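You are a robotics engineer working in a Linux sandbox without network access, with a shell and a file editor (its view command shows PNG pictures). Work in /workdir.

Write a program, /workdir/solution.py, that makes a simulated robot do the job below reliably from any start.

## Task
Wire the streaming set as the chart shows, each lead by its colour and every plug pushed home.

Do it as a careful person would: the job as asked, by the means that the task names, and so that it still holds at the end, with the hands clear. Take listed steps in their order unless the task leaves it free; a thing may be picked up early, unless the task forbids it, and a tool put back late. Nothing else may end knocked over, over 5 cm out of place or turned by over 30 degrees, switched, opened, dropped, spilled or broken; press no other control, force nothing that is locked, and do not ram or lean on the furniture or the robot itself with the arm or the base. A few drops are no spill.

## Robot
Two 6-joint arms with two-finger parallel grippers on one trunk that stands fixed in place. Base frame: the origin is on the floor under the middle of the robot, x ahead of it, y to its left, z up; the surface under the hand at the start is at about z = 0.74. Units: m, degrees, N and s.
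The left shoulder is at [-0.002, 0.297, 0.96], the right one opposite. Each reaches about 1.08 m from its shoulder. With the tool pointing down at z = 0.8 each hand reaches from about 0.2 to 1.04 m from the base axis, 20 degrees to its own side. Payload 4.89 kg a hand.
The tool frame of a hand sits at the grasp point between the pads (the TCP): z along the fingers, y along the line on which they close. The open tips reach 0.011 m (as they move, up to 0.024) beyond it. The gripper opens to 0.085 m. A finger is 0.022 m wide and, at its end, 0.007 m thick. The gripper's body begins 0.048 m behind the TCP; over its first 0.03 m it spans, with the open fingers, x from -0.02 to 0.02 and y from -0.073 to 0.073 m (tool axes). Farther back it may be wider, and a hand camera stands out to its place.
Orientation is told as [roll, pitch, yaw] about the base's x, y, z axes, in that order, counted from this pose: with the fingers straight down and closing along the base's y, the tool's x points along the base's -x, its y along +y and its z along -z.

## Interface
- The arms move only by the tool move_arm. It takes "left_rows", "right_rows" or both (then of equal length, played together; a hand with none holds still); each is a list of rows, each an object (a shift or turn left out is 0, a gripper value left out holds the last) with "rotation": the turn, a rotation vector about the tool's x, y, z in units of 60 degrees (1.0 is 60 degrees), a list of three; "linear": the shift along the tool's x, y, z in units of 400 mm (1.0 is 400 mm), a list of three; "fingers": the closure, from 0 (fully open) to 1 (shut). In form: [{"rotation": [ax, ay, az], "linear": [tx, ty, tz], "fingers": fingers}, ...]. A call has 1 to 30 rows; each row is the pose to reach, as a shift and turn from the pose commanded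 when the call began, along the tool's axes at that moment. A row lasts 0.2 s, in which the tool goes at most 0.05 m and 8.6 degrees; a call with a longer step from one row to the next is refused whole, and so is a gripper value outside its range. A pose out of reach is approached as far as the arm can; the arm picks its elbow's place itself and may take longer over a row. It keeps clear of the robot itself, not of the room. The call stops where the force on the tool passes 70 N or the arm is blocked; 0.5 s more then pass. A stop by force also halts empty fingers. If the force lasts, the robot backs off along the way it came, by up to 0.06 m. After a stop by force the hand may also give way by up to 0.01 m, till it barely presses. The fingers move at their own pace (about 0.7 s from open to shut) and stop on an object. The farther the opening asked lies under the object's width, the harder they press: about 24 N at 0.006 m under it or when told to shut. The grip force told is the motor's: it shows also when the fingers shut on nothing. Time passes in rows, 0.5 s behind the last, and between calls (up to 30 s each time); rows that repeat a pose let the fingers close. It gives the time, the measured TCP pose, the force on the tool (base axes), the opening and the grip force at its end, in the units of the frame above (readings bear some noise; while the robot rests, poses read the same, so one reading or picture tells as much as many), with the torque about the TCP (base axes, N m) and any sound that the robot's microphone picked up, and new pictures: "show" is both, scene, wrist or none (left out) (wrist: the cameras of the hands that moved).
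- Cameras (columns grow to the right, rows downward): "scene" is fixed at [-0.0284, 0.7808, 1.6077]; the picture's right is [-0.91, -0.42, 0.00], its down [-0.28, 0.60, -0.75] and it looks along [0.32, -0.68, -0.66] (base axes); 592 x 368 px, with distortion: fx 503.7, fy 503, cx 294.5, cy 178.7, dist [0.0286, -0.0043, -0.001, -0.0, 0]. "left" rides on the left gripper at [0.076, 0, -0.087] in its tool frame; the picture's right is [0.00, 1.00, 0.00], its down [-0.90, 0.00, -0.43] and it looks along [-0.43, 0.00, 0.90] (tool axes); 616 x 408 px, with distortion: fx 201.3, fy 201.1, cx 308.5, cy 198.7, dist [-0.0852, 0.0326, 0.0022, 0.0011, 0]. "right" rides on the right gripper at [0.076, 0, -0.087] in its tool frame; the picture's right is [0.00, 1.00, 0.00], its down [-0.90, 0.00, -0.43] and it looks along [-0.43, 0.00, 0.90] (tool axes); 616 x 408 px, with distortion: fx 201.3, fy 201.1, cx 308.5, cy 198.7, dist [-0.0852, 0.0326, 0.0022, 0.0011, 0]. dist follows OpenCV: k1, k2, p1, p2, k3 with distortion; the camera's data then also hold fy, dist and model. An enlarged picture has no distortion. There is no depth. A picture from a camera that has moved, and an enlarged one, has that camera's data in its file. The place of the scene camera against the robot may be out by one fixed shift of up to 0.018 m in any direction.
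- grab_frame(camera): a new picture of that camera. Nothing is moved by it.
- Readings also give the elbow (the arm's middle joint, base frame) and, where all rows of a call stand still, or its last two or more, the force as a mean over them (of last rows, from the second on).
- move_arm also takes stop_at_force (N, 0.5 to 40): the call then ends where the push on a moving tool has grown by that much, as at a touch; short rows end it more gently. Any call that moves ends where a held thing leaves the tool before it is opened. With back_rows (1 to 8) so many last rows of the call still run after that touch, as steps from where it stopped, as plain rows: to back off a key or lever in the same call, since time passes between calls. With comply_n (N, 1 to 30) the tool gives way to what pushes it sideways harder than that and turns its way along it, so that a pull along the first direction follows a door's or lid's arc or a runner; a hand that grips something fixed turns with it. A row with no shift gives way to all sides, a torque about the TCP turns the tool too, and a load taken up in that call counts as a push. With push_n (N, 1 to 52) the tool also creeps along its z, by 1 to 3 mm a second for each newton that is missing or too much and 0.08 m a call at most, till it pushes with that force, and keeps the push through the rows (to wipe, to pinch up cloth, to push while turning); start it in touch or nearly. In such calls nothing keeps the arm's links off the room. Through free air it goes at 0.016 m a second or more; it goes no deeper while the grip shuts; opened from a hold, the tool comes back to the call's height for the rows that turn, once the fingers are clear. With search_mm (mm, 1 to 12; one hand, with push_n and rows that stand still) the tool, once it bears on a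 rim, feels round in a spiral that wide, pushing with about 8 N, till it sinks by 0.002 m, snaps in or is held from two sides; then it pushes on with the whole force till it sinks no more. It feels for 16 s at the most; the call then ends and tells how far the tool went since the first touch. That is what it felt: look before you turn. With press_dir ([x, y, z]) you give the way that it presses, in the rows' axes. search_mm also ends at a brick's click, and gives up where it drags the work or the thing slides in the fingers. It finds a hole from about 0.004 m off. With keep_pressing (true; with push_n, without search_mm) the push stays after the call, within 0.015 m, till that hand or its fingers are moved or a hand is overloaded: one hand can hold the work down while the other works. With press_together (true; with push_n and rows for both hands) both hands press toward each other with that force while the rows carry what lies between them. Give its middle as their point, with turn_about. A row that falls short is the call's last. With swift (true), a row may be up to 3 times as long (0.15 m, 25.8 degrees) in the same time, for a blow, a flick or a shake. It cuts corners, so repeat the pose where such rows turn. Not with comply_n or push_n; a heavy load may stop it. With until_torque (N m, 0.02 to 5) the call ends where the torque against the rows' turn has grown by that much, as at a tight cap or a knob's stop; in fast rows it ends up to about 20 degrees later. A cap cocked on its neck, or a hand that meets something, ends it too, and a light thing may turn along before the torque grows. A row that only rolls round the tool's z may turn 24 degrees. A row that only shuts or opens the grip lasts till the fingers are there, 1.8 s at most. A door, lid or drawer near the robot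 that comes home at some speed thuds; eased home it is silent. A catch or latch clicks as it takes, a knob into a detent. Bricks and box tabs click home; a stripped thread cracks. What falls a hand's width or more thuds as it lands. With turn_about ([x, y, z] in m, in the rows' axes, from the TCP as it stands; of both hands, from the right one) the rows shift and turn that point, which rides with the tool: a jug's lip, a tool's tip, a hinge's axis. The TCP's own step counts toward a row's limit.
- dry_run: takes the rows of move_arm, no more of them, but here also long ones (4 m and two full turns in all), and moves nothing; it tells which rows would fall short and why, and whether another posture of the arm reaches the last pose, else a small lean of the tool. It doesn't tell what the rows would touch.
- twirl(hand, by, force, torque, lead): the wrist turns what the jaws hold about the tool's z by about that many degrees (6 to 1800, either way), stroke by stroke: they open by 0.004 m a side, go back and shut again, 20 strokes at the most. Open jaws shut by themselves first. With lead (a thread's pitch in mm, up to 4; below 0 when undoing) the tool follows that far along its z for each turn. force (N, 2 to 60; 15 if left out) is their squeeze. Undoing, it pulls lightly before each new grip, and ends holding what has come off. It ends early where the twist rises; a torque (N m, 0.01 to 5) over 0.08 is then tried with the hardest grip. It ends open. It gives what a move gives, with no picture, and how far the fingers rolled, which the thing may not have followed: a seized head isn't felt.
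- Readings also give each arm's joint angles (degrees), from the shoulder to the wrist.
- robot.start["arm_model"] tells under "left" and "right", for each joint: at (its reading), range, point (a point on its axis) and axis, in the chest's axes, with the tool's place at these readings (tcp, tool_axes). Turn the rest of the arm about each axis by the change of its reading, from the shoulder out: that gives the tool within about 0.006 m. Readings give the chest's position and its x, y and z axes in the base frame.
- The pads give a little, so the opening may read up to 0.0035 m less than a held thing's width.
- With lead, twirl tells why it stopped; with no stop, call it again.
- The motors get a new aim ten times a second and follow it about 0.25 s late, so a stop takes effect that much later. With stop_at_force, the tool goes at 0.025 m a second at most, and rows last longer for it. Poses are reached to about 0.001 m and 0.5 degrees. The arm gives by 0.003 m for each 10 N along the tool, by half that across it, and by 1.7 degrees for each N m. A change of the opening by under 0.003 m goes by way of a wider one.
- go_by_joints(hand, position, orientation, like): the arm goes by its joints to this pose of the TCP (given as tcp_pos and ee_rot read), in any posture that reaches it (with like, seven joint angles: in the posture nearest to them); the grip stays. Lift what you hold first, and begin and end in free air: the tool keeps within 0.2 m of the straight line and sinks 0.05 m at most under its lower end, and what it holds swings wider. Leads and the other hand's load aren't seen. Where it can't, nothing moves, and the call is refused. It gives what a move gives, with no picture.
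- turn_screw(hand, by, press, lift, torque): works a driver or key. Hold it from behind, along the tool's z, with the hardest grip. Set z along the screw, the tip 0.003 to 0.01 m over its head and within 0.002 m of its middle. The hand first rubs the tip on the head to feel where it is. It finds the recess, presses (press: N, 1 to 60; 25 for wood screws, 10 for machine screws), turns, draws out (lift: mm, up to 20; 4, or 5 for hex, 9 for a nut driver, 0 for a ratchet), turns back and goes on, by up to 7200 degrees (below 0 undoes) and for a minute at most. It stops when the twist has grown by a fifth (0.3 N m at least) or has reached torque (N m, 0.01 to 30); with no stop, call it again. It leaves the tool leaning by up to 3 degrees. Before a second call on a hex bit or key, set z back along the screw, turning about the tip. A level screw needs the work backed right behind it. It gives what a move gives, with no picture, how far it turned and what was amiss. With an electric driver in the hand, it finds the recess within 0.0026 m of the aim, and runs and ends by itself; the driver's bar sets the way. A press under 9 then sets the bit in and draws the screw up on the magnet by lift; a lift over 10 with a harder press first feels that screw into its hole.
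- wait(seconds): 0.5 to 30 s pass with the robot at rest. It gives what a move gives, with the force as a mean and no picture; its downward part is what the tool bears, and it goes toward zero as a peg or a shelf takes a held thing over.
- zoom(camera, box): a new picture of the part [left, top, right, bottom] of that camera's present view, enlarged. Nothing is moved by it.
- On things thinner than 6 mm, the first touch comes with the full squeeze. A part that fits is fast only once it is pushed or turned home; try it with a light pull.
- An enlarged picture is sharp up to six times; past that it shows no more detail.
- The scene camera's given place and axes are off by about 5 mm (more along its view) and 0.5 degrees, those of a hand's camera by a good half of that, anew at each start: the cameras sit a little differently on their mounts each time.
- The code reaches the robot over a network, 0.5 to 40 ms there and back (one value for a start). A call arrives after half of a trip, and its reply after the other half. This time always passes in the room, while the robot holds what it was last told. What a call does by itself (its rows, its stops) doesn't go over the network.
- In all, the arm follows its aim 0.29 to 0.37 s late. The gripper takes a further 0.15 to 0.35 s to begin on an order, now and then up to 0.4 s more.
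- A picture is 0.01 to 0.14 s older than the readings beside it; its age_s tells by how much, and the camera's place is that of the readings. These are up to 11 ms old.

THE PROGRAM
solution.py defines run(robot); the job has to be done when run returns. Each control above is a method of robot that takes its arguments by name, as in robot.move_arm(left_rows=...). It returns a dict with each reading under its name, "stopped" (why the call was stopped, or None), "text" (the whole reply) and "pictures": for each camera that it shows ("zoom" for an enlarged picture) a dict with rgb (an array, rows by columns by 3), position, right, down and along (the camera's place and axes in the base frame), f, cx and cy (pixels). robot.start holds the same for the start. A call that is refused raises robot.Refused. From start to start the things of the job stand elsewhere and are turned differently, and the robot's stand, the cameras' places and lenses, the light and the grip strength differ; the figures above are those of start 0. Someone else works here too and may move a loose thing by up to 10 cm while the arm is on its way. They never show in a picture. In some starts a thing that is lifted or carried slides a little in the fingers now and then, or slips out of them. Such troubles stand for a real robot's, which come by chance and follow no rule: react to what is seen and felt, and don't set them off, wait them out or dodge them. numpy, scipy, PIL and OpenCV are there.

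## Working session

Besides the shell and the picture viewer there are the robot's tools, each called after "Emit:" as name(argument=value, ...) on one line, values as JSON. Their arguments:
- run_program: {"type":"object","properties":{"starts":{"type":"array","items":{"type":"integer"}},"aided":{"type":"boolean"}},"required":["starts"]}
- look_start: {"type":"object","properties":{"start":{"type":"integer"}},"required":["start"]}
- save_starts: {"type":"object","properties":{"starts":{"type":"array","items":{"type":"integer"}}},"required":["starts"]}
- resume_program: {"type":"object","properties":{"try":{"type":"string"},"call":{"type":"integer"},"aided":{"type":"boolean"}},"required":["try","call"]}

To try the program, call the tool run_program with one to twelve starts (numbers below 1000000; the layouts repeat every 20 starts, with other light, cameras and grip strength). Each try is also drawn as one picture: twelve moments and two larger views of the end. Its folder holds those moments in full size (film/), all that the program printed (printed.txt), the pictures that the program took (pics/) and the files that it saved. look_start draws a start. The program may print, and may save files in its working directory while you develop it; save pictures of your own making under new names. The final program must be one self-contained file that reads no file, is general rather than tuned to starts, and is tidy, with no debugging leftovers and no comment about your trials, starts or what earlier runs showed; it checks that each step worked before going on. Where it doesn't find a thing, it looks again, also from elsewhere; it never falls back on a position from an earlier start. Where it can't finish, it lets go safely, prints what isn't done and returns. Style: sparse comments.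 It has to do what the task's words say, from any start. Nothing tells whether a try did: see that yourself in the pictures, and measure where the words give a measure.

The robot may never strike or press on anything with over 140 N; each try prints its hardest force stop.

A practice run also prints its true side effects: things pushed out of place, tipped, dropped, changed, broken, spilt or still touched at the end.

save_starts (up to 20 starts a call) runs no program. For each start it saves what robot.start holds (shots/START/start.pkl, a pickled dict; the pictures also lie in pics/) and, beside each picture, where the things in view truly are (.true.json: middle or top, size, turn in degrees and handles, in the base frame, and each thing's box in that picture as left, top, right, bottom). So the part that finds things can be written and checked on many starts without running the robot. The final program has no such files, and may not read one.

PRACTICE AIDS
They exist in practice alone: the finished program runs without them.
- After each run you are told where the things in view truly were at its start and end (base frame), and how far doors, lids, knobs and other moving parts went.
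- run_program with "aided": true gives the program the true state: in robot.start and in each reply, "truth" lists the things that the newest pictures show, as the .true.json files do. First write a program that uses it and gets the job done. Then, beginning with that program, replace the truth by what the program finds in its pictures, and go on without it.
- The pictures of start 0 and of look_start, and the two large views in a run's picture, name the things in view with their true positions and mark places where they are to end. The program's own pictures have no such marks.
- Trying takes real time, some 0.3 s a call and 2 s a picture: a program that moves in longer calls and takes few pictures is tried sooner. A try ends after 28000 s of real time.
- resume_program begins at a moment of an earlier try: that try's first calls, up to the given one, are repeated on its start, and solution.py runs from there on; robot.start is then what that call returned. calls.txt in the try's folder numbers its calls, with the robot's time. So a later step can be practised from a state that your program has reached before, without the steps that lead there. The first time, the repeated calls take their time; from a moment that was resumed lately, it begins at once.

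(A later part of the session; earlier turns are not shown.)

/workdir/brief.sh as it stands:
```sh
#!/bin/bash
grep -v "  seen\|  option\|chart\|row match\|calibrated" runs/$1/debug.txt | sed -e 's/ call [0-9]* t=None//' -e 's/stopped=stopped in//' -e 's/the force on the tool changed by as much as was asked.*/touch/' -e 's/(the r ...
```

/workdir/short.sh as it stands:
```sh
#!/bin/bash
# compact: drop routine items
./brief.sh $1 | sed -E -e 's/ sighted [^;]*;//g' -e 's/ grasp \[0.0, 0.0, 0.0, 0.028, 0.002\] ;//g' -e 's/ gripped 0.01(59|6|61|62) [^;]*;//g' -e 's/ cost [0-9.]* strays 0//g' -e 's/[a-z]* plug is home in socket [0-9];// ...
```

```bash
cd /workdir && ls && ./short.sh 016_start59
```

```text
brief.sh
dev
mont.py
pics
runs
short.sh
shots
solution.py
start0
v
zm.py
{1}{2}{3}{4}{5}{6}{7}{8}{9}{10}{11}{12}{13}{14}{15}
 red [-0.028 0.164] 0 left [-0.08 0.23 0.07 0. ] -1.12;{16} grasp None ; pinch [2.0, -18.0, 0.035, 0.013, 0.0052]; pinched 0.0063 0.8;{17} gripped 0.0222 [ 2.8 0. -19.7] 1.1;red plug: the fingers missed the plug;{18}{19}
 red [-0.067 0.164] 0 left [-0.08 0.23 0.07 0. ] -2.31;{20} gripped 0.0219 [ 2.2 0. -18.1] 1.0;red plug: the fingers missed the plug;{21}{22}
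 red [-0.065 0.165] 0 left [-0.08 0.23 0.07 0. ] -1.07;{23} gripped 0.0219 [ 1.8 0. -18.4] 0.7;red plug: the fingers missed the plug;{24}{25}
 red [-0.028 -0.235] 0 left [-0.14 0.05 0.46 60. ] -1.0;{26} grasp None ; pinch [2.0, 21.0, 0.035, 0.013, 0.0058]; pinched 0.0063 1.1;{27}{28} 6.5; T 24.3;{29} out -0.1;{30}{31}
 red [-0.191 -0.022] 3 left [-0.12 0.06 0.2 0. ] 0.0;{32} grasp [0.0, 0.0, 0.0, 0.028, 0.0047] ;{33}{34} 5.2; T 22.6;{35} out -0.1;{36}{37}
 green [-0.229 0.223] 1 right [-0.08 0.15 0.07 0. ] 0.32;{38}{39} 3.4; T 15.1; T 19.7;{40} out -0.3;{41}{42}
 green [-0.222 -0.151] 2 right [-0.12 0.11 0.2 0. ] 0.0;{43}{44} 2.9; T 13.6; T 20.7;{45} out -0.5;{46}{47}
 blue [-0.12 -0.326] 5 right [-0.13 -0.18 0.46 50. ] 1.24;{48}{49} 3.4; F 17.2; T 17.7; T 23.2;{50} out -0.2;{51}{52}
 blue [-0.193 -0.229] 6 right [-0.12 -0.11 0.2 0. ] 0.0;{53}{54} 3.7; F 18.2; T 20.5;{55} out -0.4;{56}{57}
 yellow [-0.172 0.282] 4 left [-0.14 -0.2 0.46 60. ] 1.2;{58}{59} 8.1; T 29.4;{60} out 0.3;{61}{62}
 yellow [-0.184 -0.222] 7 left [-0.12 -0.19 0.2 0. ] 0.0;{63}{64} 5.6; T 17.8; T 22.3;{65} out -0.3;{66} final [-0.1, 0.0, -0.1, 0.0];{67} final [0.0, -0.2, -0.3, -0.3];all plugs are home;
```

```bash
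cd /workdir && wc -l dev/main.py dev/wrap.py && sed -n 1,420p dev/main.py
```

```text
 1262 dev/main.py
   37 dev/wrap.py
 1299 total
"""Wire the streaming set: read the chart, then push each plug home in its socket.

Lengths are in metres and angles in degrees. A hand's pose is (x, y, z, yaw, lean, tilt):
a held plug points along the yaw, lean swings the fingers toward its pin and tilt rolls
the hand about it.
"""
from collections import Counter
from dataclasses import dataclass
from itertools import product

import cv2
import numpy as np
from scipy.ndimage import map_coordinates
from scipy.optimize import least_squares
from scipy.spatial.transform import Rotation

COLOURS = ("red", "green", "blue", "yellow")
WOOD = np.array([1.16, 1.0, 0.76])

# The row of boxes. Its frame: x into the boxes from their front, y to the left, z up from the table.
TABLE_Z = 0.74
SOCKET_Y = np.array([0.229, 0.149, 0.069, 0.023, -0.023, -0.069, -0.149, -0.229])
SOCKET_Z = 0.040
BOX_DEPTH, BOX_HEIGHT, ROW_HALF = 0.090, 0.076, 0.263
TABLE_EDGE = -0.26

# A plug, measured from the middle of its body.
BODY = np.array([0.016, 0.008, 0.008])
ROUNDING = 0.0021
PIN_TIP, PIN_RADIUS = 0.046, 0.0032
SLEEVE_END, SLEEVE_RADIUS, CABLE_RADIUS = -0.0257, 0.0037, 0.002
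PIN_LENGTH = PIN_TIP - BODY[0]
CABLE_SPAN = 0.33

# The hand.
FINGERS_DOWN = np.diag([-1.0, 1.0, -1.0])
CAMERA_AT = np.array([0.0763, 0.0, -0.0863])
CAMERA_AXES = np.array([[0, 1, 0], [-0.9026, 0, -0.4305], [-0.4305, 0, 0.9026]])
FULL_GAP, GRASP_GAP, SNUG_GAP, NARROW_GAP = 0.085, 0.028, 0.019, 0.013
FINGERTIP = 0.0245
GRIP_BACK, GRIP_ABOVE = 0.003, 0.0185
WRIST_OFFSET = 0.133
PARK = (0.52, 0.37, 1.28)
HOVER_Z, CARRY_Z = 0.125, 0.07
SNAG_FORCE, SEATED_FORCE, PUSH_FORCE = 5, 19, 30
HOME_TOLERANCE = 0.0015
HEMMED_IN = 3.0
NEAR_BOXES = -0.05


class Failed(Exception):
    """A step did not work."""

    def __init__(self, reason, weight=1):
        super().__init__(reason)
        self.weight = weight


def attitude(yaw, lean=0.0, tilt=0.0):
    return Rotation.from_euler("ZXY", [yaw, tilt, -lean], degrees=True).as_matrix()


def wrap(angle):
    return (angle + 180.0) % 360.0 - 180.0


def disc(diameter):
    size = int(diameter) // 2 * 2 + 1
    return cv2.getStructuringElement(cv2.MORPH_ELLIPSE, (size, size))


def corners(low, high):
    return np.array(np.meshgrid(*zip(low, high))).reshape(3, -1).T


def box_distance(points, low, high):
    low, high = np.asarray(low), np.asarray(high)
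    over = np.abs(points - (low + high) / 2) - (high - low) / 2
    return np.linalg.norm(np.maximum(over, 0), axis=-1) + np.minimum(over.max(axis=-1), 0)


def cleaned(mask, closing=0, opening=0):
    mask = cv2.morphologyEx(mask.astype(np.uint8), cv2.MORPH_CLOSE, disc(closing))
    return cv2.morphologyEx(mask, cv2.MORPH_OPEN, disc(opening)) > 0


def grown(mask, diameter):
    return cv2.dilate(mask.astype(np.uint8), disc(diameter)) > 0


class Frame:
    """An origin with axes turned by yaw, lean and tilt."""

    def __init__(self, origin, yaw=0.0, lean=0.0, tilt=0.0):
        self.origin = np.array(origin, float)
        self.yaw, self.lean = yaw, lean
        self.axes = attitude(yaw, lean, tilt)

    def world(self, points):
        return self.origin + np.asarray(points, float) @ self.axes.T

    def local(self, points):
        return (np.asarray(points, float) - self.origin) @ self.axes

    def pose(self, point, yaw=0.0, lean=0.0, tilt=0.0):
        return np.r_[self.world(point), self.yaw + yaw, lean, tilt]


class Grid:
    """A raster over a level rectangle of a frame: rows run along its x, columns along its y."""

    def __init__(self, frame, x_span, y_span, step):
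        self.frame, self.step = frame, step
        self.corner = np.array([x_span[0], y_span[0]])
        x, y = np.meshgrid(np.arange(*x_span, step), np.arange(*y_span, step), indexing="ij")
        self.x, self.y = x, y
        self.points = frame.world(np.dstack([x, y, np.zeros_like(x)]))

    def cell(self, points):
        return (self.frame.local(points)[..., :2] - self.corner) / self.step

    def point(self, cell):
        return self.frame.world(np.r_[self.corner + np.asarray(cell) * self.step, 0.0])

    def read(self, image, points):
        cells = np.round(self.cell(points)).astype(int)
        return image[cells[..., 0].clip(0, image.shape[0] - 1), cells[..., 1].clip(0, image.shape[1] - 1)]


# ---------------------------------------------------------------- pictures

class View:
    """An undistorted picture from a hand's camera, placed by that hand's mount correction."""

    def __init__(self, picture, hand):
        self.hand = hand
        self.rgb = picture["rgb"].astype(np.float32) * hand.balance
        self.focal = picture["f"]
        self.centre = np.array([picture["cx"], picture["cy"]])
        self.given_axes = np.array([picture[name] for name in ("right", "down", "along")], float)
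        self.given_position = np.array(picture["position"], float)
        self.hidden = np.zeros(self.rgb.shape[:2], np.uint8)

    def placement(self, mount=None):
        mount = self.hand.mount if mount is None else mount
        axes = Rotation.from_rotvec(mount[3:]).as_matrix() @ self.given_axes
        return self.given_position + mount[:3] @ self.given_axes, axes

    def project(self, points, mount=None):
        position, axes = self.placement(mount)
        seen = (points - position) @ axes.T
        return self.centre + self.focal * seen[..., :2] / np.maximum(seen[..., 2:], 1e-3)

    def sample(self, points, image=None):
        pixels = self.project(points).astype(np.float32)
        return cv2.remap(self.rgb if image is None else image, pixels[..., 0], pixels[..., 1], cv2.INTER_LINEAR)

    def shows(self, points, margin=0):
        pixels = self.project(points)
        cells = np.clip(pixels, margin, np.array(self.hidden.shape[::-1]) - 1 - margin)
        return (cells == pixels).all(axis=-1) & (self.hidden[cells[..., 1].astype(int), cells[..., 0].astype(int)] == 0)

    def hide(self, points):
        """Leave out the part of the picture that a convex solid covers."""
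        pixels = self.project(points).clip(-2e4, 2e4).astype(np.int32)
        cv2.fillConvexPoly(self.hidden, cv2.convexHull(pixels), 1)


def white_balance(rgb):
    """Channel gains that give the table top its usual hue."""
    hue, saturation, value = cv2.split(cv2.cvtColor(rgb, cv2.COLOR_RGB2HSV))
    wood = (hue > 8) & (hue < 26) & (saturation > 50) & (saturation < 160) & (value > 60)
    if wood.sum() < 3000:
        return np.ones(3, np.float32)
    median = np.median(rgb[wood], axis=0)
    return np.clip(WOOD * median[1] / median, 0.85, 1.15).astype(np.float32)


def log_channels(rgb):
    return np.moveaxis(np.log(rgb + 6.0), -1, 0)


def colour_masks(rgb):
    r, g, b = log_channels(rgb)
    return {
        "red": np.minimum(r - g, r - b) > 0.43,
        "green": np.minimum(g - r, g - b) > 0.16,
        "blue": (b - g > 0.17) & (b - r > 0.3),
        "yellow": (g - b > 0.6) & (r - g > -0.05) & (r - g < 0.36),
    }


def not_wood(rgb):
    r, g, b = log_channels(rgb)
    return (r - b < 0.08) | (g - b > 0.6) | (r - g > 0.43) | (r - g < -0.03)


# ---------------------------------------------------------------- hands

class Hand:
    def __init__(self, robot, side):
        self.robot, self.side = robot, side
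        self.outward = 1.0 if side == "left" else -1.0
        self.lens = robot.start["pictures"][side]
        self.balance = white_balance(self.lens["rgb"])
        self.base = np.array(robot.start["arm_model"][side]["point"][0][:2])
        self.mount = np.zeros(6)
        self.row = self.socket_y = None
        self.reply = robot.start
        self.aim = self.pose()
        self.snapped = False

    def reading(self, name):
        return self.reply[f"{self.side}_{name}"]

    def pose(self):
        turn = Rotation.from_euler("xyz", self.reading("ee_rot"), degrees=True)
        yaw, tilt, pitch = turn.as_euler("ZXY", degrees=True)
        joints = self.reading("joint angles")
        by_joints = self.outward * (joints[6] - joints[0])
        return np.r_[self.reading("tcp_pos"), by_joints + wrap(yaw - by_joints), -pitch, tilt]

    def frame(self):
        pose = self.pose()
        return Frame(pose[:3], *pose[3:])

    def force(self):
        return float(np.linalg.norm(self.reading("force")))

    def holds_plug(self):
        return -0.004 < self.reading("finger_gap") - 2 * BODY[1] < 0.005

    def strain(self, pose):
        """How far a pose lies outside the arm's comfortable range; 0 inside it."""
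        dx, dy = pose[:2] - self.base
        radius = max(np.hypot(dx, dy), WRIST_OFFSET + 0.01)
        neutral = np.degrees(np.arctan2(dy, dx) + self.outward * np.arcsin(WRIST_OFFSET / radius))
        to_other_arm = np.linalg.norm(pose[:2] - self.base * [1, -1])
        return 30 * max(0.35 - radius, radius - 0.86, 0.27 - to_other_arm, 0) + 0.5 * max(abs(pose[3] - neutral) - 168, 0)

    @staticmethod
    def _rows(start, poses):
        axes = attitude(*start[3:]) @ FINGERS_DOWN
        rows, turn = [], np.zeros(3)
        for pose in poses:
            short = Rotation.from_matrix(axes.T @ attitude(*pose[3:]) @ FINGERS_DOWN).as_rotvec(degrees=True)
            turn = min(short, short - 360 * short / max(np.linalg.norm(short), 1e-9), key=lambda way: np.linalg.norm(way - turn))
            rows.append({"linear": ((pose[:3] - start[:3]) @ axes / 0.4).tolist(), "rotation": (turn / 60).tolist()})
        return rows

    @staticmethod
    def _steps(start, waypoints, step, turn):
        poses = []
        for end in waypoints:
            change = end - start
            count = int(np.ceil(max(np.linalg.norm(change[:3]) / step, np.abs(change[3:]).sum() / turn, 1e-6)))
            poses += [start + change * k / count for k in range(1, count + 1)]
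            start = end
        return poses

    def follow(self, *waypoints, step=0.045, gap=None, settle=0, **options):
        """Go on from the last aim through the waypoints. False if the move was cut short."""
        poses = self._steps(self.aim, waypoints, step, 8.4)
        poses += [poses[-1]] * settle
        while poses:
            count = 1
            while count < min(30, len(poses)) and np.abs(poses[count][3:] - self.aim[3:]).sum() < 170:
                count += 1
            rows = self._rows(self.aim, poses[:count])
            if gap is not None:
                rows = [dict(row, fingers=1 - gap / FULL_GAP) for row in rows]
            self.reply = self.robot.move_arm(**{f"{self.side}_rows": rows}, **options)
            self.snapped |= "snap" in str(self.reply.get("heard"))
            if self.reply["stopped"] or "out of reach" in self.reply["text"]:
                self.aim = self.pose()
                return False
            self.aim, poses = poses[count - 1], poses[count:]
        return True

    def go(self, *waypoints, **options):
        """Like follow, for a hand in free air: count from where it is measured to be."""
        self.aim = self.pose()
        return self.follow(*waypoints, **options)

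    def grip(self, gap):
        self.follow(self.aim, gap=gap, settle=1)

    def can_reach(self, *waypoints):
        rows = self._rows(self.pose(), self._steps(self.pose(), waypoints, 1.0, 90))
        try:
            return "fall short" not in self.robot.dry_run(**{f"{self.side}_rows": rows})["text"]
        except self.robot.Refused:
            return True

    def raised(self, z):
        pose = self.pose()
        pose[2] = max(pose[2], z)
        return pose

    def park(self):
        x, y, z = PARK
        over = self.pose()
        over[0], over[2] = min(over[0], x), max(over[2], TABLE_Z + 0.25)
        self.go(over, np.array([x, self.outward * y, z, 0, 0, 0]))

    def look(self, points):
        """An enlarged picture that takes in these points."""
        frame, lens = self.frame(), self.lens
        seen = (frame.local(points) @ FINGERS_DOWN - CAMERA_AT) @ CAMERA_AXES.T
        seen[:, 2] = np.maximum(seen[:, 2], np.hypot(seen[:, 0], seen[:, 1]) / 2)
        matrix = np.array([[lens["f"], 0, lens["cx"]], [0, lens.get("fy", lens["f"]), lens["cy"]], [0, 0, 1]])
        pixels = cv2.projectPoints(seen, np.zeros(3), np.zeros(3), matrix, np.array(lens["dist"], float))[0][:, 0]
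        size = np.array(lens["rgb"].shape[1::-1])
        low = np.clip(pixels.min(axis=0), 0, size - 30)
        high = np.clip(pixels.max(axis=0), low + 30, size)
        reply = self.robot.zoom(camera=self.side, box=[int(v) for v in (*low, *high)])
        return View(reply["pictures"]["zoom"], self)


# ---------------------------------------------------------------- sockets and chart

def locate_row(views):
    """The row's frame, to a few millimetres, from the pattern of bright rings with dark holes."""
    grid = Grid(Frame([0, 0, TABLE_Z + SOCKET_Z]), (0.3, 0.85), (-0.65, 0.65), 0.002)
    angles = np.linspace(0, 2 * np.pi, 10, endpoint=False)
    circle = 0.0062 * np.c_[np.zeros(10), np.cos(angles), np.sin(angles)]
    score = np.zeros(grid.x.shape, np.float32)
    for view in views:
        white = cv2.GaussianBlur(view.rgb.min(axis=2), (0, 0), 0.7)
        ring = np.sort([view.sample(grid.points + offset, white) for offset in circle], axis=0)[1]
        hole = view.sample(grid.points, white)
        score = np.maximum(score, view.shows(grid.points, 8) * (ring - hole) / (ring + hole + 20))
    score = cv2.GaussianBlur(cv2.dilate(np.minimum(score, 0.25), disc(5)), (0, 0), 1) / 0.25
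    best = (0.0, None)
    for yaw in np.arange(-35, 35.1, 0.5):
        shifts = np.outer(SOCKET_Y, attitude(yaw)[:2, 1]) / grid.step
        total = sum(cv2.warpAffine(score, np.array([[1, 0, -dy], [0, 1, -dx]]), score.shape[::-1]) for dx, dy in shifts)
        if total.max() > best[0]:
            origin = grid.point(np.unravel_index(total.argmax(), total.shape)) - [0, 0, SOCKET_Z]
            best = (total.max(), Frame(origin, yaw))
    debug("row match", best[0])
    return best[1] if best[0] > 4.8 else None


def find_ring(view, row, y, reach):
    """The pixel of the socket ring that is expected at y, or None."""
    step, half = 0.00025, 38
    span = np.arange(-half - round(reach / step), half + round(reach / step) + 1) * step
    dy, dz = np.meshgrid(span, span)
    centre = np.array([0, y, SOCKET_Z])
    if not view.shows(row.world(centre), 20):
        return None
    patch = view.sample(row.world(centre + np.dstack([np.zeros_like(dy), dy, dz]))).min(axis=2)
    radius = np.hypot(*np.mgrid[-half:half + 1, -half:half + 1]) * step
    found = None
    # The ring stands out from a dark box; on a white one only its hole does.
    for outer, needed in ((0.008, 0.85), (1.0, 0.87)):
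        template = cv2.GaussianBlur(((radius > 0.0039) & (radius < outer)).astype(np.float32), (0, 0), 1.8)
        match = cv2.matchTemplate(patch, template, cv2.TM_CCOEFF_NORMED)
        i, j = np.unravel_index(match.argmax(), match.shape)
        if match[i, j] > needed and 0 < min(i, j) and max(i, j) < len(match) - 1:
            shift = [(a - c) / (2 * (a - 2 * b + c)) for a, b, c in (match[i, j - 1:j + 2], match[i - 1:i + 2, j])]
            found = view.project(row.world(centre + [0, span[j + half] + shift[0] * step, span[i + half] + shift[1] * step]))
            break
    return found


def adjust(views, row):
    """Fit the camera's mount, the row's frame and the sockets' places to the rings in all views."""
    hand, socket_y = views[0].hand, SOCKET_Y.copy()
    for reach in (0.012, 0.004):
        rings = [(view, k, find_ring(view, row, y, reach)) for view in views for k, y in enumerate(socket_y)]
        rings = [ring for ring in rings if ring[2] is not None]
        if len({id(ring[0]) for ring in rings}) < 4 or len({ring[1] for ring in rings}) < 6:
            return None

        def misfit(values):
            mount, frame, ys = values[:6], Frame(values[6:9], values[9]), values[10:]
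            errors = []
            for view, k, pixel in rings:
                point = frame.world([0, ys[k], SOCKET_Z])
                errors.append((view.project(point, mount) - pixel) * np.linalg.norm(point - view.given_position) / view.focal)
            return np.r_[np.ravel(errors) / 0.00015, mount[:3] / 0.005, mount[3:] / 0.01, (ys - SOCKET_Y) / 0.002]

        start = np.r_[hand.mount, row.origin, row.yaw, socket_y]
        fit = least_squares(misfit, start, loss="soft_l1", x_scale="jac")
        hand.mount, row, socket_y = fit.x[:6], Frame(fit.x[6:9], fit.x[9]), fit.x[10:]
    error = 0.00015 * np.percentile(np.abs(fit.fun[:2 * len(rings)]), 80)
    debug("calibrated", hand.side, len(rings), round(error * 1000, 3), hand.mount.round(4), row.origin.round(4), round(row.yaw, 2), socket_y.round(4))
    return (row, socket_y) if error < 0.0005 else None


def read_chart(view):
    """The lead colour of each socket, left to right, from the lines that leave the chart's boxes."""
    r, g, b = log_channels(view.rgb)
    inks = np.array([np.minimum(r - g, r - b) > 0.25, np.minimum(g - r, g - b) > 0.1,
                     (b - g > 0.1) & (b - r > 0.22), (g - b > 0.3) & (abs(r - g) < 0.22)])
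    labels = np.where(inks.any(axis=0), inks.argmax(axis=0), -1)
    paper = (np.ptp([r, g, b], axis=0) < 0.2) & (view.rgb.min(axis=2) > 70)
    widest, side = int(view.focal * 0.025), int(view.focal * 0.012) + 2
    votes = {}
    for line, white in zip(labels, paper):
        edges = np.flatnonzero(np.diff(np.r_[False, line >= 0, False].astype(int))).reshape(-1, 2)
        strokes = [COLOURS[np.bincount(line[a:e]).argmax()] for a, e in edges
                   if 2 <= e - a <= widest and a >= side and e + side < len(line) and white[a - side] and white[e + side - 1]]
        if view.given_axes[0, 1] > 0:
            strokes.reverse()
        if sorted(strokes) == sorted(COLOURS * 2):
            votes[tuple(strokes)] = votes.get(tuple(strokes), 0) + 1
    debug("chart votes", votes)
    best = max(votes, key=votes.get, default=None)
    return best if best and votes[best] >= max(4, 0.8 * sum(votes.values())) else None


# ---------------------------------------------------------------- plugs

@dataclass(eq=False)
class Plug:
    colour: str
    frame: Frame
```

```bash
cd /workdir && sed -n 420,850p dev/main.py
```

```text
    frame: Frame
    score: float = 0.0
    view: View = None

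    def footprint(self, grid, margin):
        x, y, _ = np.moveaxis(self.frame.local(grid.points), -1, 0)
        body = (abs(x) < BODY[0] + margin) & (abs(y) < BODY[1] + margin)
        return body | (abs(y) < PIN_RADIUS + margin) & (x > SLEEVE_END - margin) & (x < PIN_TIP + margin)


def outline(points, radius, slant, size):
    """The mask of a convex solid round a plug's middle, as seen at a slant; all in raster cells."""
    flat = points[:, :2] + points[:, 2:] * slant
    angles = np.linspace(0, 2 * np.pi, 12, endpoint=False)
    flat = (flat[:, None] + radius * np.c_[np.cos(angles), np.sin(angles)]).reshape(-1, 2)
    hull = cv2.convexHull(np.round((flat[:, ::-1] + size // 2) * 16).astype(np.int32))
    return cv2.fillConvexPoly(np.zeros((size, size), np.uint8), hull, 1, shift=4)


def plug_templates(yaw, slant, step):
    """Weights for the body's colour, the black sleeve and the cable of a plug lying at this yaw."""
    size = 2 * round(0.04 / step) + 1
    turn = attitude(yaw).T / step

    def solid(points, radius):
        return outline(np.array(points) @ turn, radius / step - 0.5, slant, size)

    core = corners(ROUNDING - BODY, BODY - ROUNDING)
    body = solid(core, ROUNDING)
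    sleeve = solid([[-0.020, 0, 0], [-0.0235, 0, 0]], 0.0028)
    cable = solid([[-0.031, 0, 0], [-0.035, 0, -0.001]], 0.0018)
    rim = solid(core, ROUNDING + 0.004) & ~body
    return (body / body.sum() - rim / rim.sum()).astype(np.float32), \
        (sleeve / sleeve.sum()).astype(np.float32), (cable / cable.sum()).astype(np.float32)


def find_plugs(view, grid):
    """The loose plugs in a view, matched on a grid at the height of their axes."""
    rgb = view.sample(grid.points)
    usable = view.shows(grid.points)
    masks = {colour: mask & usable for colour, mask in colour_masks(rgb).items()}
    value = rgb.max(axis=2)
    black = np.clip(2.5 - 5 * value / np.median(value[usable]), 0, 1) * usable
    eye = grid.frame.local(view.placement()[0])
    pad = round(0.05 / grid.step)
    plugs = []
    for colour, mask in masks.items():
        crossed = np.any([other for name, other in masks.items() if name != colour], axis=0)
        thick = cleaned(cleaned(mask, 0.003 / grid.step, 0.0075 / grid.step), 0.008 / grid.step)
        layers = (np.maximum(mask, 0.4 * crossed), black, grown(mask, 0.004 / grid.step))
        layers = [np.pad(layer.astype(np.float32), pad) for layer in layers]
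        _, _, stats, middles = cv2.connectedComponentsWithStats(thick.astype(np.uint8))
        for area, middle in zip(stats[1:, cv2.CC_STAT_AREA] * grid.step ** 2, middles[1:, ::-1]):
            if not 130e-6 < area < 1500e-6:
                continue
            i, j = np.round(middle).astype(int)
            patches = [layer[i:i + 2 * pad + 1, j:j + 2 * pad + 1] for layer in layers]
            slant = (grid.corner + middle * grid.step - eye[:2]) / eye[2]

            def match(yaw):
                parts = [cv2.matchTemplate(patch, template, cv2.TM_CCORR)
                         for patch, template in zip(patches, plug_templates(yaw, slant, grid.step))]
                total = parts[0] + 0.2 * parts[1] + 0.15 * parts[2]
                at = np.unravel_index(total.argmax(), total.shape)
                return float(total[at]), yaw, np.array(at) - len(total) // 2

            rough = max((match(yaw) for yaw in range(-180, 180, 12)), key=lambda m: m[0])[1]
            score, yaw, shift = max((match(yaw) for yaw in np.arange(rough - 9, rough + 10, 1.5)), key=lambda m: m[0])
            debug("seen", colour, grid.frame.local(grid.point(shift + [i, j]))[:2].round(3), round(yaw), round(score, 2))
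            if score > 0.85:
                plugs.append(Plug(colour, Frame(grid.point(shift + [i, j]), wrap(grid.frame.yaw + yaw)), score, view))
    return plugs


def outline_marks(view, grip, held):
    """Pixels on the edge of a held plug's colour: round the body, and at both ends of the black sleeve."""
    half = BODY - 0.0005 - ROUNDING
    core = grip.world(held.world(corners(-half, half)))
    angles = np.radians(np.arange(7.5, 360, 15))
    outward = np.c_[np.cos(angles), np.sin(angles)]
    pixels = view.project(core)
    radii = ROUNDING * view.focal / np.linalg.norm(core - view.given_position, axis=1)
    nearest = (outward @ pixels.T + radii).argmax(axis=1)
    angles = np.radians([-50, -25, 0, 25, 50])
    arc = np.c_[np.zeros(5), np.sin(angles), np.cos(angles)]
    sleeve = np.vstack([[-BODY[0], 0, 0] + SLEEVE_RADIUS * arc, [SLEEVE_END, 0, 0] + CABLE_RADIUS * arc[1:4]])
    return np.vstack([pixels[nearest] + outward * radii[nearest, None], view.project(grip.world(held.world(sleeve)))])


def measure_held(view, colour, grip, expected):
    """A held plug's frame within the grip's, or None if it does not sit between the pads as it should."""
    scale = view.focal / np.linalg.norm(grip.world(expected) - view.given_position)
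    mask = cleaned(colour_masks(cv2.GaussianBlur(view.rgb, (0, 0), 0.8))[colour], 0.0006 * scale, 0.0012 * scale)
    outside, inside = (cv2.distanceTransform(part.astype(np.uint8), cv2.DIST_L2, 5).clip(0, 200) for part in (~mask, mask))
    distance = cv2.GaussianBlur(outside - inside, (0, 0), 1.0) / scale
    # What is fitted: the plug's shift, its lean and tilt, and how far its colour bleeds over its edge.
    spread = np.array([0.006, 0.001, 0.0012, 3.0, 8.0, 1.0])

    def misses(change):
        marks = outline_marks(view, grip, Frame(expected + change[:3], 0, *change[3:5]))
        return map_coordinates(distance, marks.T[::-1], order=1, mode="nearest") + 0.0003 * np.tanh(change[5])

    def misfit(change):
        return np.r_[misses(change) / 0.00045, change / spread]

    starts = np.array(list(product(np.arange(-0.015, 0.016, 0.003), [0], (-0.005, 0, 0.006, 0.012), range(-24, 25, 12), [0], [0])))
    starts = sorted(starts, key=lambda change: np.log1p((misfit(change) / 3) ** 2).sum())
    fit = min((least_squares(misfit, start, loss="cauchy", x_scale=spread) for start in starts[:4]), key=lambda f: f.cost)
    strays = (abs(misses(fit.x)) > 0.0008).sum()
    debug("fit", (fit.x[:3] * 1000).round(1), fit.x[3:5].round(1), "cost", round(fit.cost, 1), "strays", strays)
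    if strays > 6 or abs(fit.x[3]) > 20:
        return None
    return Frame(expected + fit.x[:3], 0, fit.x[3])


def measure_seated(view, row, y, colour):
    """How far the plug in the socket at y stands out from home, judged by its black sleeve; None if not seen."""
    step = 0.0002
    x = np.arange(-0.085, -0.003, step)
    facing = (row.local(view.placement()[0]) - [0, y, SOCKET_Z]) * [0, 1, 1]
    line = np.c_[x, np.full_like(x, y), np.full_like(x, SOCKET_Z)] + 0.0029 * facing / np.linalg.norm(facing)
    rgb = view.sample(row.world(line[None]), cv2.GaussianBlur(view.rgb, (0, 0), 0.7))[0]
    coloured, value = colour_masks(rgb)[colour], rgb.max(axis=1)
    gaps = np.flatnonzero(np.diff(np.r_[True, coloured, True].astype(int))).reshape(-1, 2)
    for a, e in gaps[::-1]:
        if a >= 10 and e + 30 <= len(x) and 0.006 < (e - a) * step < 0.013 and coloured[a - 10:a].mean() > 0.7 and \
                coloured[e:e + 30].mean() > 0.8 and np.median(value[a:e]) < np.median(value[e:e + 30]):
            return (SLEEVE_END - 3 * BODY[0]) / 2 - (x[a] + x[e - 1]) / 2
    return None


# ---------------------------------------------------------------- grasps

def gripper_points(opening):
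    """Points on the gripper's hull: x toward the pin, z up from the fingertips."""
    half = opening / 2
    profile = np.array([[0.000, 0.011, half + 0.007], [0.005, 0.011, half + 0.007], [0.008, 0.013, half + 0.0145],
                        [0.036, 0.014, half + 0.016], [0.045, 0.018, half + 0.031], [0.095, 0.020, half / 3 + 0.0615],
                        [0.120, 0.038, 0.060]])
    heights = np.arange(0, 0.121, 0.004)
    points = []
    for z, x, y in zip(heights, *(np.interp(heights, profile[:, 0], profile[:, k]) for k in (1, 2))):
        points += [(a * x, b, z) for a in (-1, 0, 1) for b in (-y, -(y + half) / 2, -half, half, (y + half) / 2, y)]
    return np.vstack([points, corners((-0.105, -0.025, 0.092), (-0.055, 0.025, 0.12))])


def lowest_height(tilt, opening):
    return 0.001 + (opening / 2 + 0.007) * abs(np.sin(np.radians(tilt)))


@dataclass
class Grasp:
    """The fingers come down to this height with this opening, this far along the plug's axis, and slide to its body."""
    cost: float
    tilt: float
    slide: float
    opening: float
    height: float

    def fingertips(self, plug, along=0.0, up=0.0):
        drop = BODY[2] - self.height
        point = plug.frame.world([along - GRIP_BACK, drop * np.tan(np.radians(self.tilt)), up - drop])
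        return Frame(point, plug.frame.yaw, 0, self.tilt)

    def pose(self, plug, along=0.0, up=0.0):
        return np.r_[self.fingertips(plug, along, up).world([0, 0, FINGERTIP]), plug.frame.yaw, 0, self.tilt]

    def clearance(self, plug, row, solids, hull, places):
        points = row.local(np.vstack([self.fingertips(plug, along).world(hull) for along in places]))
        return min(box_distance(points, *solid).min() for solid in solids)


class Clutter:
    """What lies round a plug: things to keep off, plugs and raised cables that can be nudged, and flat cables."""

    def __init__(self, plug, plugs, wired, row):
        view = plug.view
        self.grid = grid = Grid(plug.frame, (-0.075, 0.085), (-0.04, 0.04), 0.001)
        eye = plug.frame.local(view.placement()[0])
        margin = 0.003 + BODY[2] * np.hypot(*eye[:2]) / eye[2]
        others = [other for other in plugs if other is not plug]
        layers = [grid.points + [0, 0, z] for z in (0, 0.012, 0.024)]
        masks = [{colour: cleaned(mask & view.shows(points), 0, 2) for colour, mask in colour_masks(view.sample(points)).items()}
                 for points in layers]
        own, free = plug.footprint(grid, -0.001), ~plug.footprint(grid, margin)
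        self.cables = np.any(list(masks[0].values()), axis=0) & free
        self.movable = np.any([other.footprint(grid, 0.0) for other in others] + [own & free], axis=0)
        self.neighbours = np.any([other.footprint(grid, 0.005) for other in others] + [own & free], axis=0)
        self.pinned = False
        for colour in set(COLOURS) - {plug.colour}:
            on_top = masks[0][colour] & own
            self.pinned |= (on_top & (grid.x > BODY[0])).sum() > 6
            if colour in wired or on_top.sum() > 10:
                self.movable |= np.any([mask[colour] for mask in masks], axis=0)
        things = not_wood(view.sample(grid.points)) & view.shows(grid.points) & (row.local(grid.points)[..., 0] > TABLE_EDGE)
        self.things = cleaned(things & free & ~np.any([other.footprint(grid, margin) for other in others] + [own], axis=0), 0, 11)

    def cover(self, layer, start, end, opening=GRASP_GAP):
        """Whether the fingers, or the gap between them, pass over a layer between two places on the axis."""
        x, y = self.grid.x + GRIP_BACK, abs(self.grid.y)
        swept = (x > min(start, end) - 0.013) & (x < max(start, end) + 0.013) & (y < opening / 2 + 0.0095)
        return layer[swept].sum() > 6


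def plan_grasp(plug, row, solids, clutter):
    """The cheapest way to bring the fingers round a plug, or None if the boxes leave no room."""
    landings = [(slide, GRASP_GAP) for slide in (0, 0.008, -0.008, 0.016, -0.016, 0.026, -0.026, 0.038, -0.038, 0.05, -0.05, 0.064)]
    landings += [(slide, NARROW_GAP) for slide in (0.034, -0.036, 0.044, -0.046, 0.054, 0.064)]
    grasps = []
    for slide, opening in landings:
        cost = 8 * abs(slide) + 0.15 * (slide < 0) + 0.15 * (opening < GRASP_GAP)
        cost += HEMMED_IN * clutter.cover(clutter.movable, slide, slide, opening) + 1.2 * clutter.cover(clutter.movable, 0, slide)
        cost += HEMMED_IN * clutter.cover(clutter.things, 0, slide) + 0.5 * clutter.cover(clutter.neighbours, slide, slide, opening)
        height = 0.0047 if clutter.cover(clutter.cables, 0, slide) else 0.002
        for tilt in (0, 6, -6, 11, -11, 16, -16):
            grasps.append(Grasp(cost + 0.03 * abs(tilt), tilt, slide, opening, max(height, lowest_height(tilt, GRASP_GAP))))
    hull = gripper_points(GRASP_GAP)
    for grasp in sorted(grasps, key=lambda grasp: grasp.cost):
        if grasp.clearance(plug, row, solids, hull, (0, grasp.slide / 2, grasp.slide)) > 0.002:
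            return grasp
    return None


def plan_pinch(plug, row, solids):
    """For a plug that the boxes leave no room round: a hold on its pin or sleeve to draw it out by, or None."""
    hull = gripper_points(NARROW_GAP)
    for tilt, sign, along in product(range(0, 28, 3), (1, -1), (0.035, -0.027)):
        pinch = Grasp(2.0, sign * tilt, along, NARROW_GAP, max(0.002, lowest_height(tilt, NARROW_GAP)))
        if pinch.clearance(plug, row, solids, hull, [along]) > 0.002:
            return pinch
    return None


def cable_in_fingers(view, colour, grip, held):
    """Whether another lead's colour shows on the held plug's top or beside it."""
    grid = Grid(Frame(grip.world(held + [0, 0, BODY[2]]), grip.yaw), (-0.012, 0.010), (-0.009, 0.009), 0.0005)
    rgb = view.sample(grid.points)
    return any(cleaned(mask & (rgb.max(axis=2) > 55), 0, 3).sum() > 40 for name, mask in colour_masks(rgb).items() if name != colour)


# ---------------------------------------------------------------- routes

class Table:
    """What lies in front of the boxes: the loose plugs, and how crowded any spot is."""

    def __init__(self, row, wired, arm_bases):
        self.row, self.wired = row, wired
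        self.level = Frame(row.world([0, 0, BODY[2]]), row.yaw)
        self.grid = Grid(self.level, (-0.36, 0.06), (-0.5, 0.5), 0.001)
        self.things = self.grid.x > 0
        for base in arm_bases:
            self.things |= np.linalg.norm(self.grid.points[..., :2] - base, axis=-1) < 0.24
        self.cables = {colour: np.zeros_like(self.things) for colour in COLOURS}
        self.plugs = []
        self.room = {}

    def add(self, view, span):
        found = find_plugs(view, Grid(self.level, (-0.36, 0.06), (span[0] - 0.05, span[1] + 0.05), 0.001))
        for plug in sorted(found, key=lambda plug: -plug.score):
            same = [p for p in self.plugs if p.colour == plug.colour and np.linalg.norm(p.frame.origin - plug.frame.origin) < 0.014]
            if all(plug.score > p.score for p in same):
                self.plugs = [p for p in self.plugs if p not in same] + [plug]
        rgb, shown = view.sample(self.grid.points), view.shows(self.grid.points)
        self.things |= cleaned(not_wood(rgb) & shown, 0, 10)
        for colour, mask in colour_masks(rgb).items():
            self.cables[colour] |= mask & shown

    def ends(self, colour):
        """The best seen loose plugs of a lead."""
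        return sorted((plug for plug in self.plugs if plug.colour == colour), key=lambda plug: -plug.score)[:2 - self.wired[colour]]

    def place(self, plug):
        return self.row.local(plug.frame.origin)[:2]

    def lane(self, colour):
        return np.mean([self.place(plug)[0] for plug in self.ends(colour)] or [-0.15])

    def lies_under(self, colour, others):
        """Whether another of these leads runs through a break in this lead's outline."""
        mask = np.any([self.cables[colour]] + [plug.footprint(self.grid, 0.001) for plug in self.ends(colour)], axis=0)
        _, labels, stats, _ = cv2.connectedComponentsWithStats(mask.astype(np.uint8))
        pieces = [k for k in range(1, len(stats)) if stats[k, cv2.CC_STAT_AREA] > 40]
        breaks = sum(grown(labels == k, 26).astype(int) for k in pieces) > 1
        return any((breaks & self.cables[other]).sum() > 8 for other in others if other != colour)

    def crowding(self, colour, spot):
        """The cost of leaving a plug of this colour at a spot: 0 with a hand's room all round."""
        if colour not in self.room:
            taken = self.things.copy()
            for plug in self.ends(colour):
                taken &= ~plug.footprint(self.grid, 0.009)
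            for name in set(COLOURS) - {colour}:
                for plug in self.ends(name):
                    taken |= plug.footprint(self.grid, 0.0)
                if self.wired[name]:
                    taken |= grown(cleaned(self.cables[name], 4), 20)
            self.room[colour] = cv2.distanceTransform((~taken).astype(np.uint8), cv2.DIST_L2, 5) * self.grid.step
        return 40 * max(0.0, 0.05 - float(self.grid.read(self.room[colour], self.row.world([*spot, 0]))))


# A route lists (x, y, z, yaw) of the carried plug in the row's frame. y is the socket's place, other_y its twin's.

def low_route(y):
    return [(-0.075, y, CARRY_Z, 0)]


def closing_routes(y, other_y):
    """For a lead's second plug: high, so that the loop hangs straight before it is laid down; failing that, low."""
    return [[(-0.12, y + np.clip((other_y - y) / 2, -0.04, 0.04), 0.2, 0)], low_route(y)]


def direct_route(table, plug, y, other_y):
    """For a lead's first plug, while its far end stays where it is or trails along the table."""
    twins = [other for other in table.ends(plug.colour) if other is not plug]
    if not twins or (table.place(twins[0])[1] - y) * (other_y - y) < 0:
        return None
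    sleeve, rest = np.array([SLEEVE_END - BODY[0], y]), table.place(twins[0])
    span, lane = np.linalg.norm(rest - sleeve), table.place(plug) - rest
    rest = rest + max(0.0, span - CABLE_SPAN) * lane / np.linalg.norm(lane)
    routes = [[(-0.12, y, 0.16, 0)]] * bool(span < 0.29) + [low_route(y)]
    return table.crowding(plug.colour, rest) + 10 * max(0.0, 0.27 - span), routes


def laying_route(table, plug, y, other_y):
    """For a lead's first plug: draw the lead out, lift it clear and lower its far end on a free spot."""
    side, options = np.sign(other_y - y), []
    for reach, angle in product((0.28, 0.25, 0.22), range(45, 81, 5)):
        along = attitude(-side * angle)[:2, 0]
        spot = np.array([SLEEVE_END - BODY[0], y]) - reach * along
        cost = 4 * (0.28 - reach) + table.crowding(plug.colour, spot) + table.crowding(plug.colour, spot - 0.04 * along) / 2
        options.append((cost + 100 * max(0.0, TABLE_EDGE + 0.07 - spot[0], abs(spot[1]) - 0.27), -side * angle, spot + 0.08 * along))
    cost, heading, hang = min(options, key=lambda option: option[0])
    (x0, y0), yaw = table.place(plug), plug.frame.yaw - table.row.yaw
    drawn = np.clip(y0 + 0.2 * np.sin(np.radians(yaw)), -0.28, 0.28)
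    between = 0.4 * hang + 0.6 * np.array([-0.1, y])
    inward = 0.065 * max(0.0, np.cos(np.radians(yaw)))
    route = [(min(x0, inward - 0.14), drawn, 0.12, yaw), (inward - 0.16, 0.9 * drawn, 0.3, yaw), (*hang, 0.46, heading),
             (*hang, 0.36, heading), (*between, 0.25, heading), (-0.12, y + 0.01 * side, 0.14, 0.4 * heading)]
    return 1.0 + cost, [route, low_route(y)]


@dataclass
class Step:
    """Take a plug, loose or from the socket source, to a socket by the first of the routes that is free."""
    cost: float
    hand: Hand
    plug: Plug
    socket: int
    routes: list
    source: int = None


# ---------------------------------------------------------------- the job

class Job:
    def __init__(self, robot):
        self.troubles = (Failed, robot.Refused)
        self.hands = [Hand(robot, "right"), Hand(robot, "left")]
        self.hand = self.hands[0]
        self.row, self.socket_y = None, SOCKET_Y
        self.chart = self.order = self.table = None
        self.filled, self.home = set(), set()
        self.setbacks, self.misses = [], Counter()
        self.carried = None

    def use(self, hand):
        if hand is not self.hand:
            self.hand.park()
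            self.hand = hand
        if hand.row:
            self.row, self.socket_y = hand.row, hand.socket_y

    def rise(self):
        return self.hand.raised((self.row.origin[2] if self.row else TABLE_Z) + HOVER_Z)

    # Finding things

    def find_row(self):
        for x, y in ((0.38, 0.0), (0.46, 0.0), (0.38, 0.15), (0.38, -0.15), (0.31, 0.0)):
            self.hand.go(np.array([x, y, TABLE_Z + 0.26, 0, 30, 0]), gap=FULL_GAP, settle=2)
            z = TABLE_Z + SOCKET_Z
            views = [self.hand.look(corners((x + 0.08, y + a, z), (x + 0.33, y + b, z))) for a, b in ((-0.3, 0.0), (0.0, 0.3))]
            row = locate_row(views)
            if row and self.calibrate(row):
                return

    def calibrate(self, row):
        """Look at the sockets from several sides, which also shows how the camera sits on the hand."""
        hand, views = self.hand, []
        stands = [(0.15, 0, 40), (0.04, -45, 35), (0.0, 0, 5), (-0.04, 45, 35), (-0.15, 0, 40),
                  (0.0, 0, 50), (-0.1, -30, 20), (0.1, 30, 20)]
        for y, yaw, lean in stands:
            camera = Frame([0, y - 0.04 * np.sign(yaw), SOCKET_Z], yaw, lean).world([-0.055, 0, 0.205])
            point = Frame(camera, yaw, lean).world(-CAMERA_AT @ FINGERS_DOWN)
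            point[2] = max(point[2], HOVER_Z)
            hand.go(row.pose(point, yaw, lean), gap=FULL_GAP, settle=3)
            near = SOCKET_Y[abs(SOCKET_Y - y) < 0.115]
            views.append(hand.look(row.world(corners((0, near.min() - 0.025, 0.02), (0, near.max() + 0.025, 0.06)))))
            found = adjust(views, row) if len(views) >= 5 else None
            if found:
                self.row, self.socket_y = hand.row, hand.socket_y = found
                return True
        return False

    def find_chart(self):
        for x, z, lean in ((-0.06, 0.27, 60), (-0.02, 0.24, 65), (-0.1, 0.32, 55)):
            self.hand.go(self.row.pose([x, 0, z], 0, lean), gap=FULL_GAP, settle=2)
            self.chart = read_chart(self.hand.look(self.row.world(corners((0.2, -0.22, 0.12), (0.26, 0.22, 0.3)))))
            if self.chart:
                print("chart, left to right:", ", ".join(self.chart))
                return

    def sockets(self, colour):
        return [k for k, name in enumerate(self.chart) if name == colour]

    def solids(self):
        """The boxes, their knobs and the plugs in them."""
        solids = [((0, -ROW_HALF, 0), (BOX_DEPTH, ROW_HALF, BOX_HEIGHT)), ((0.048, -0.24, 0), (0.07, 0.24, 0.09))]
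        return solids + [((-0.042, y - 0.009, SOCKET_Z - 0.009), (0, y + 0.009, SOCKET_Z + 0.009)) for y in self.socket_y[list(self.filled)]]

    def look_at_table(self, points):
        view = self.hand.look(points)
        for solid in self.solids():
            view.hide(self.row.world(corners(*solid) - [0.001, 0, 0]))
        return view

    def survey(self, places):
        self.table = Table(self.row, Counter(self.chart[k] for k in self.filled), [hand.base for hand in self.hands])
        for x, y in places:
            self.hand.go(self.rise(), self.row.pose([x, y, 0.28], 0, -10), gap=GRASP_GAP, settle=2)
            for span in ((y - 0.46, y + 0.04), (y - 0.04, y + 0.46)):
```

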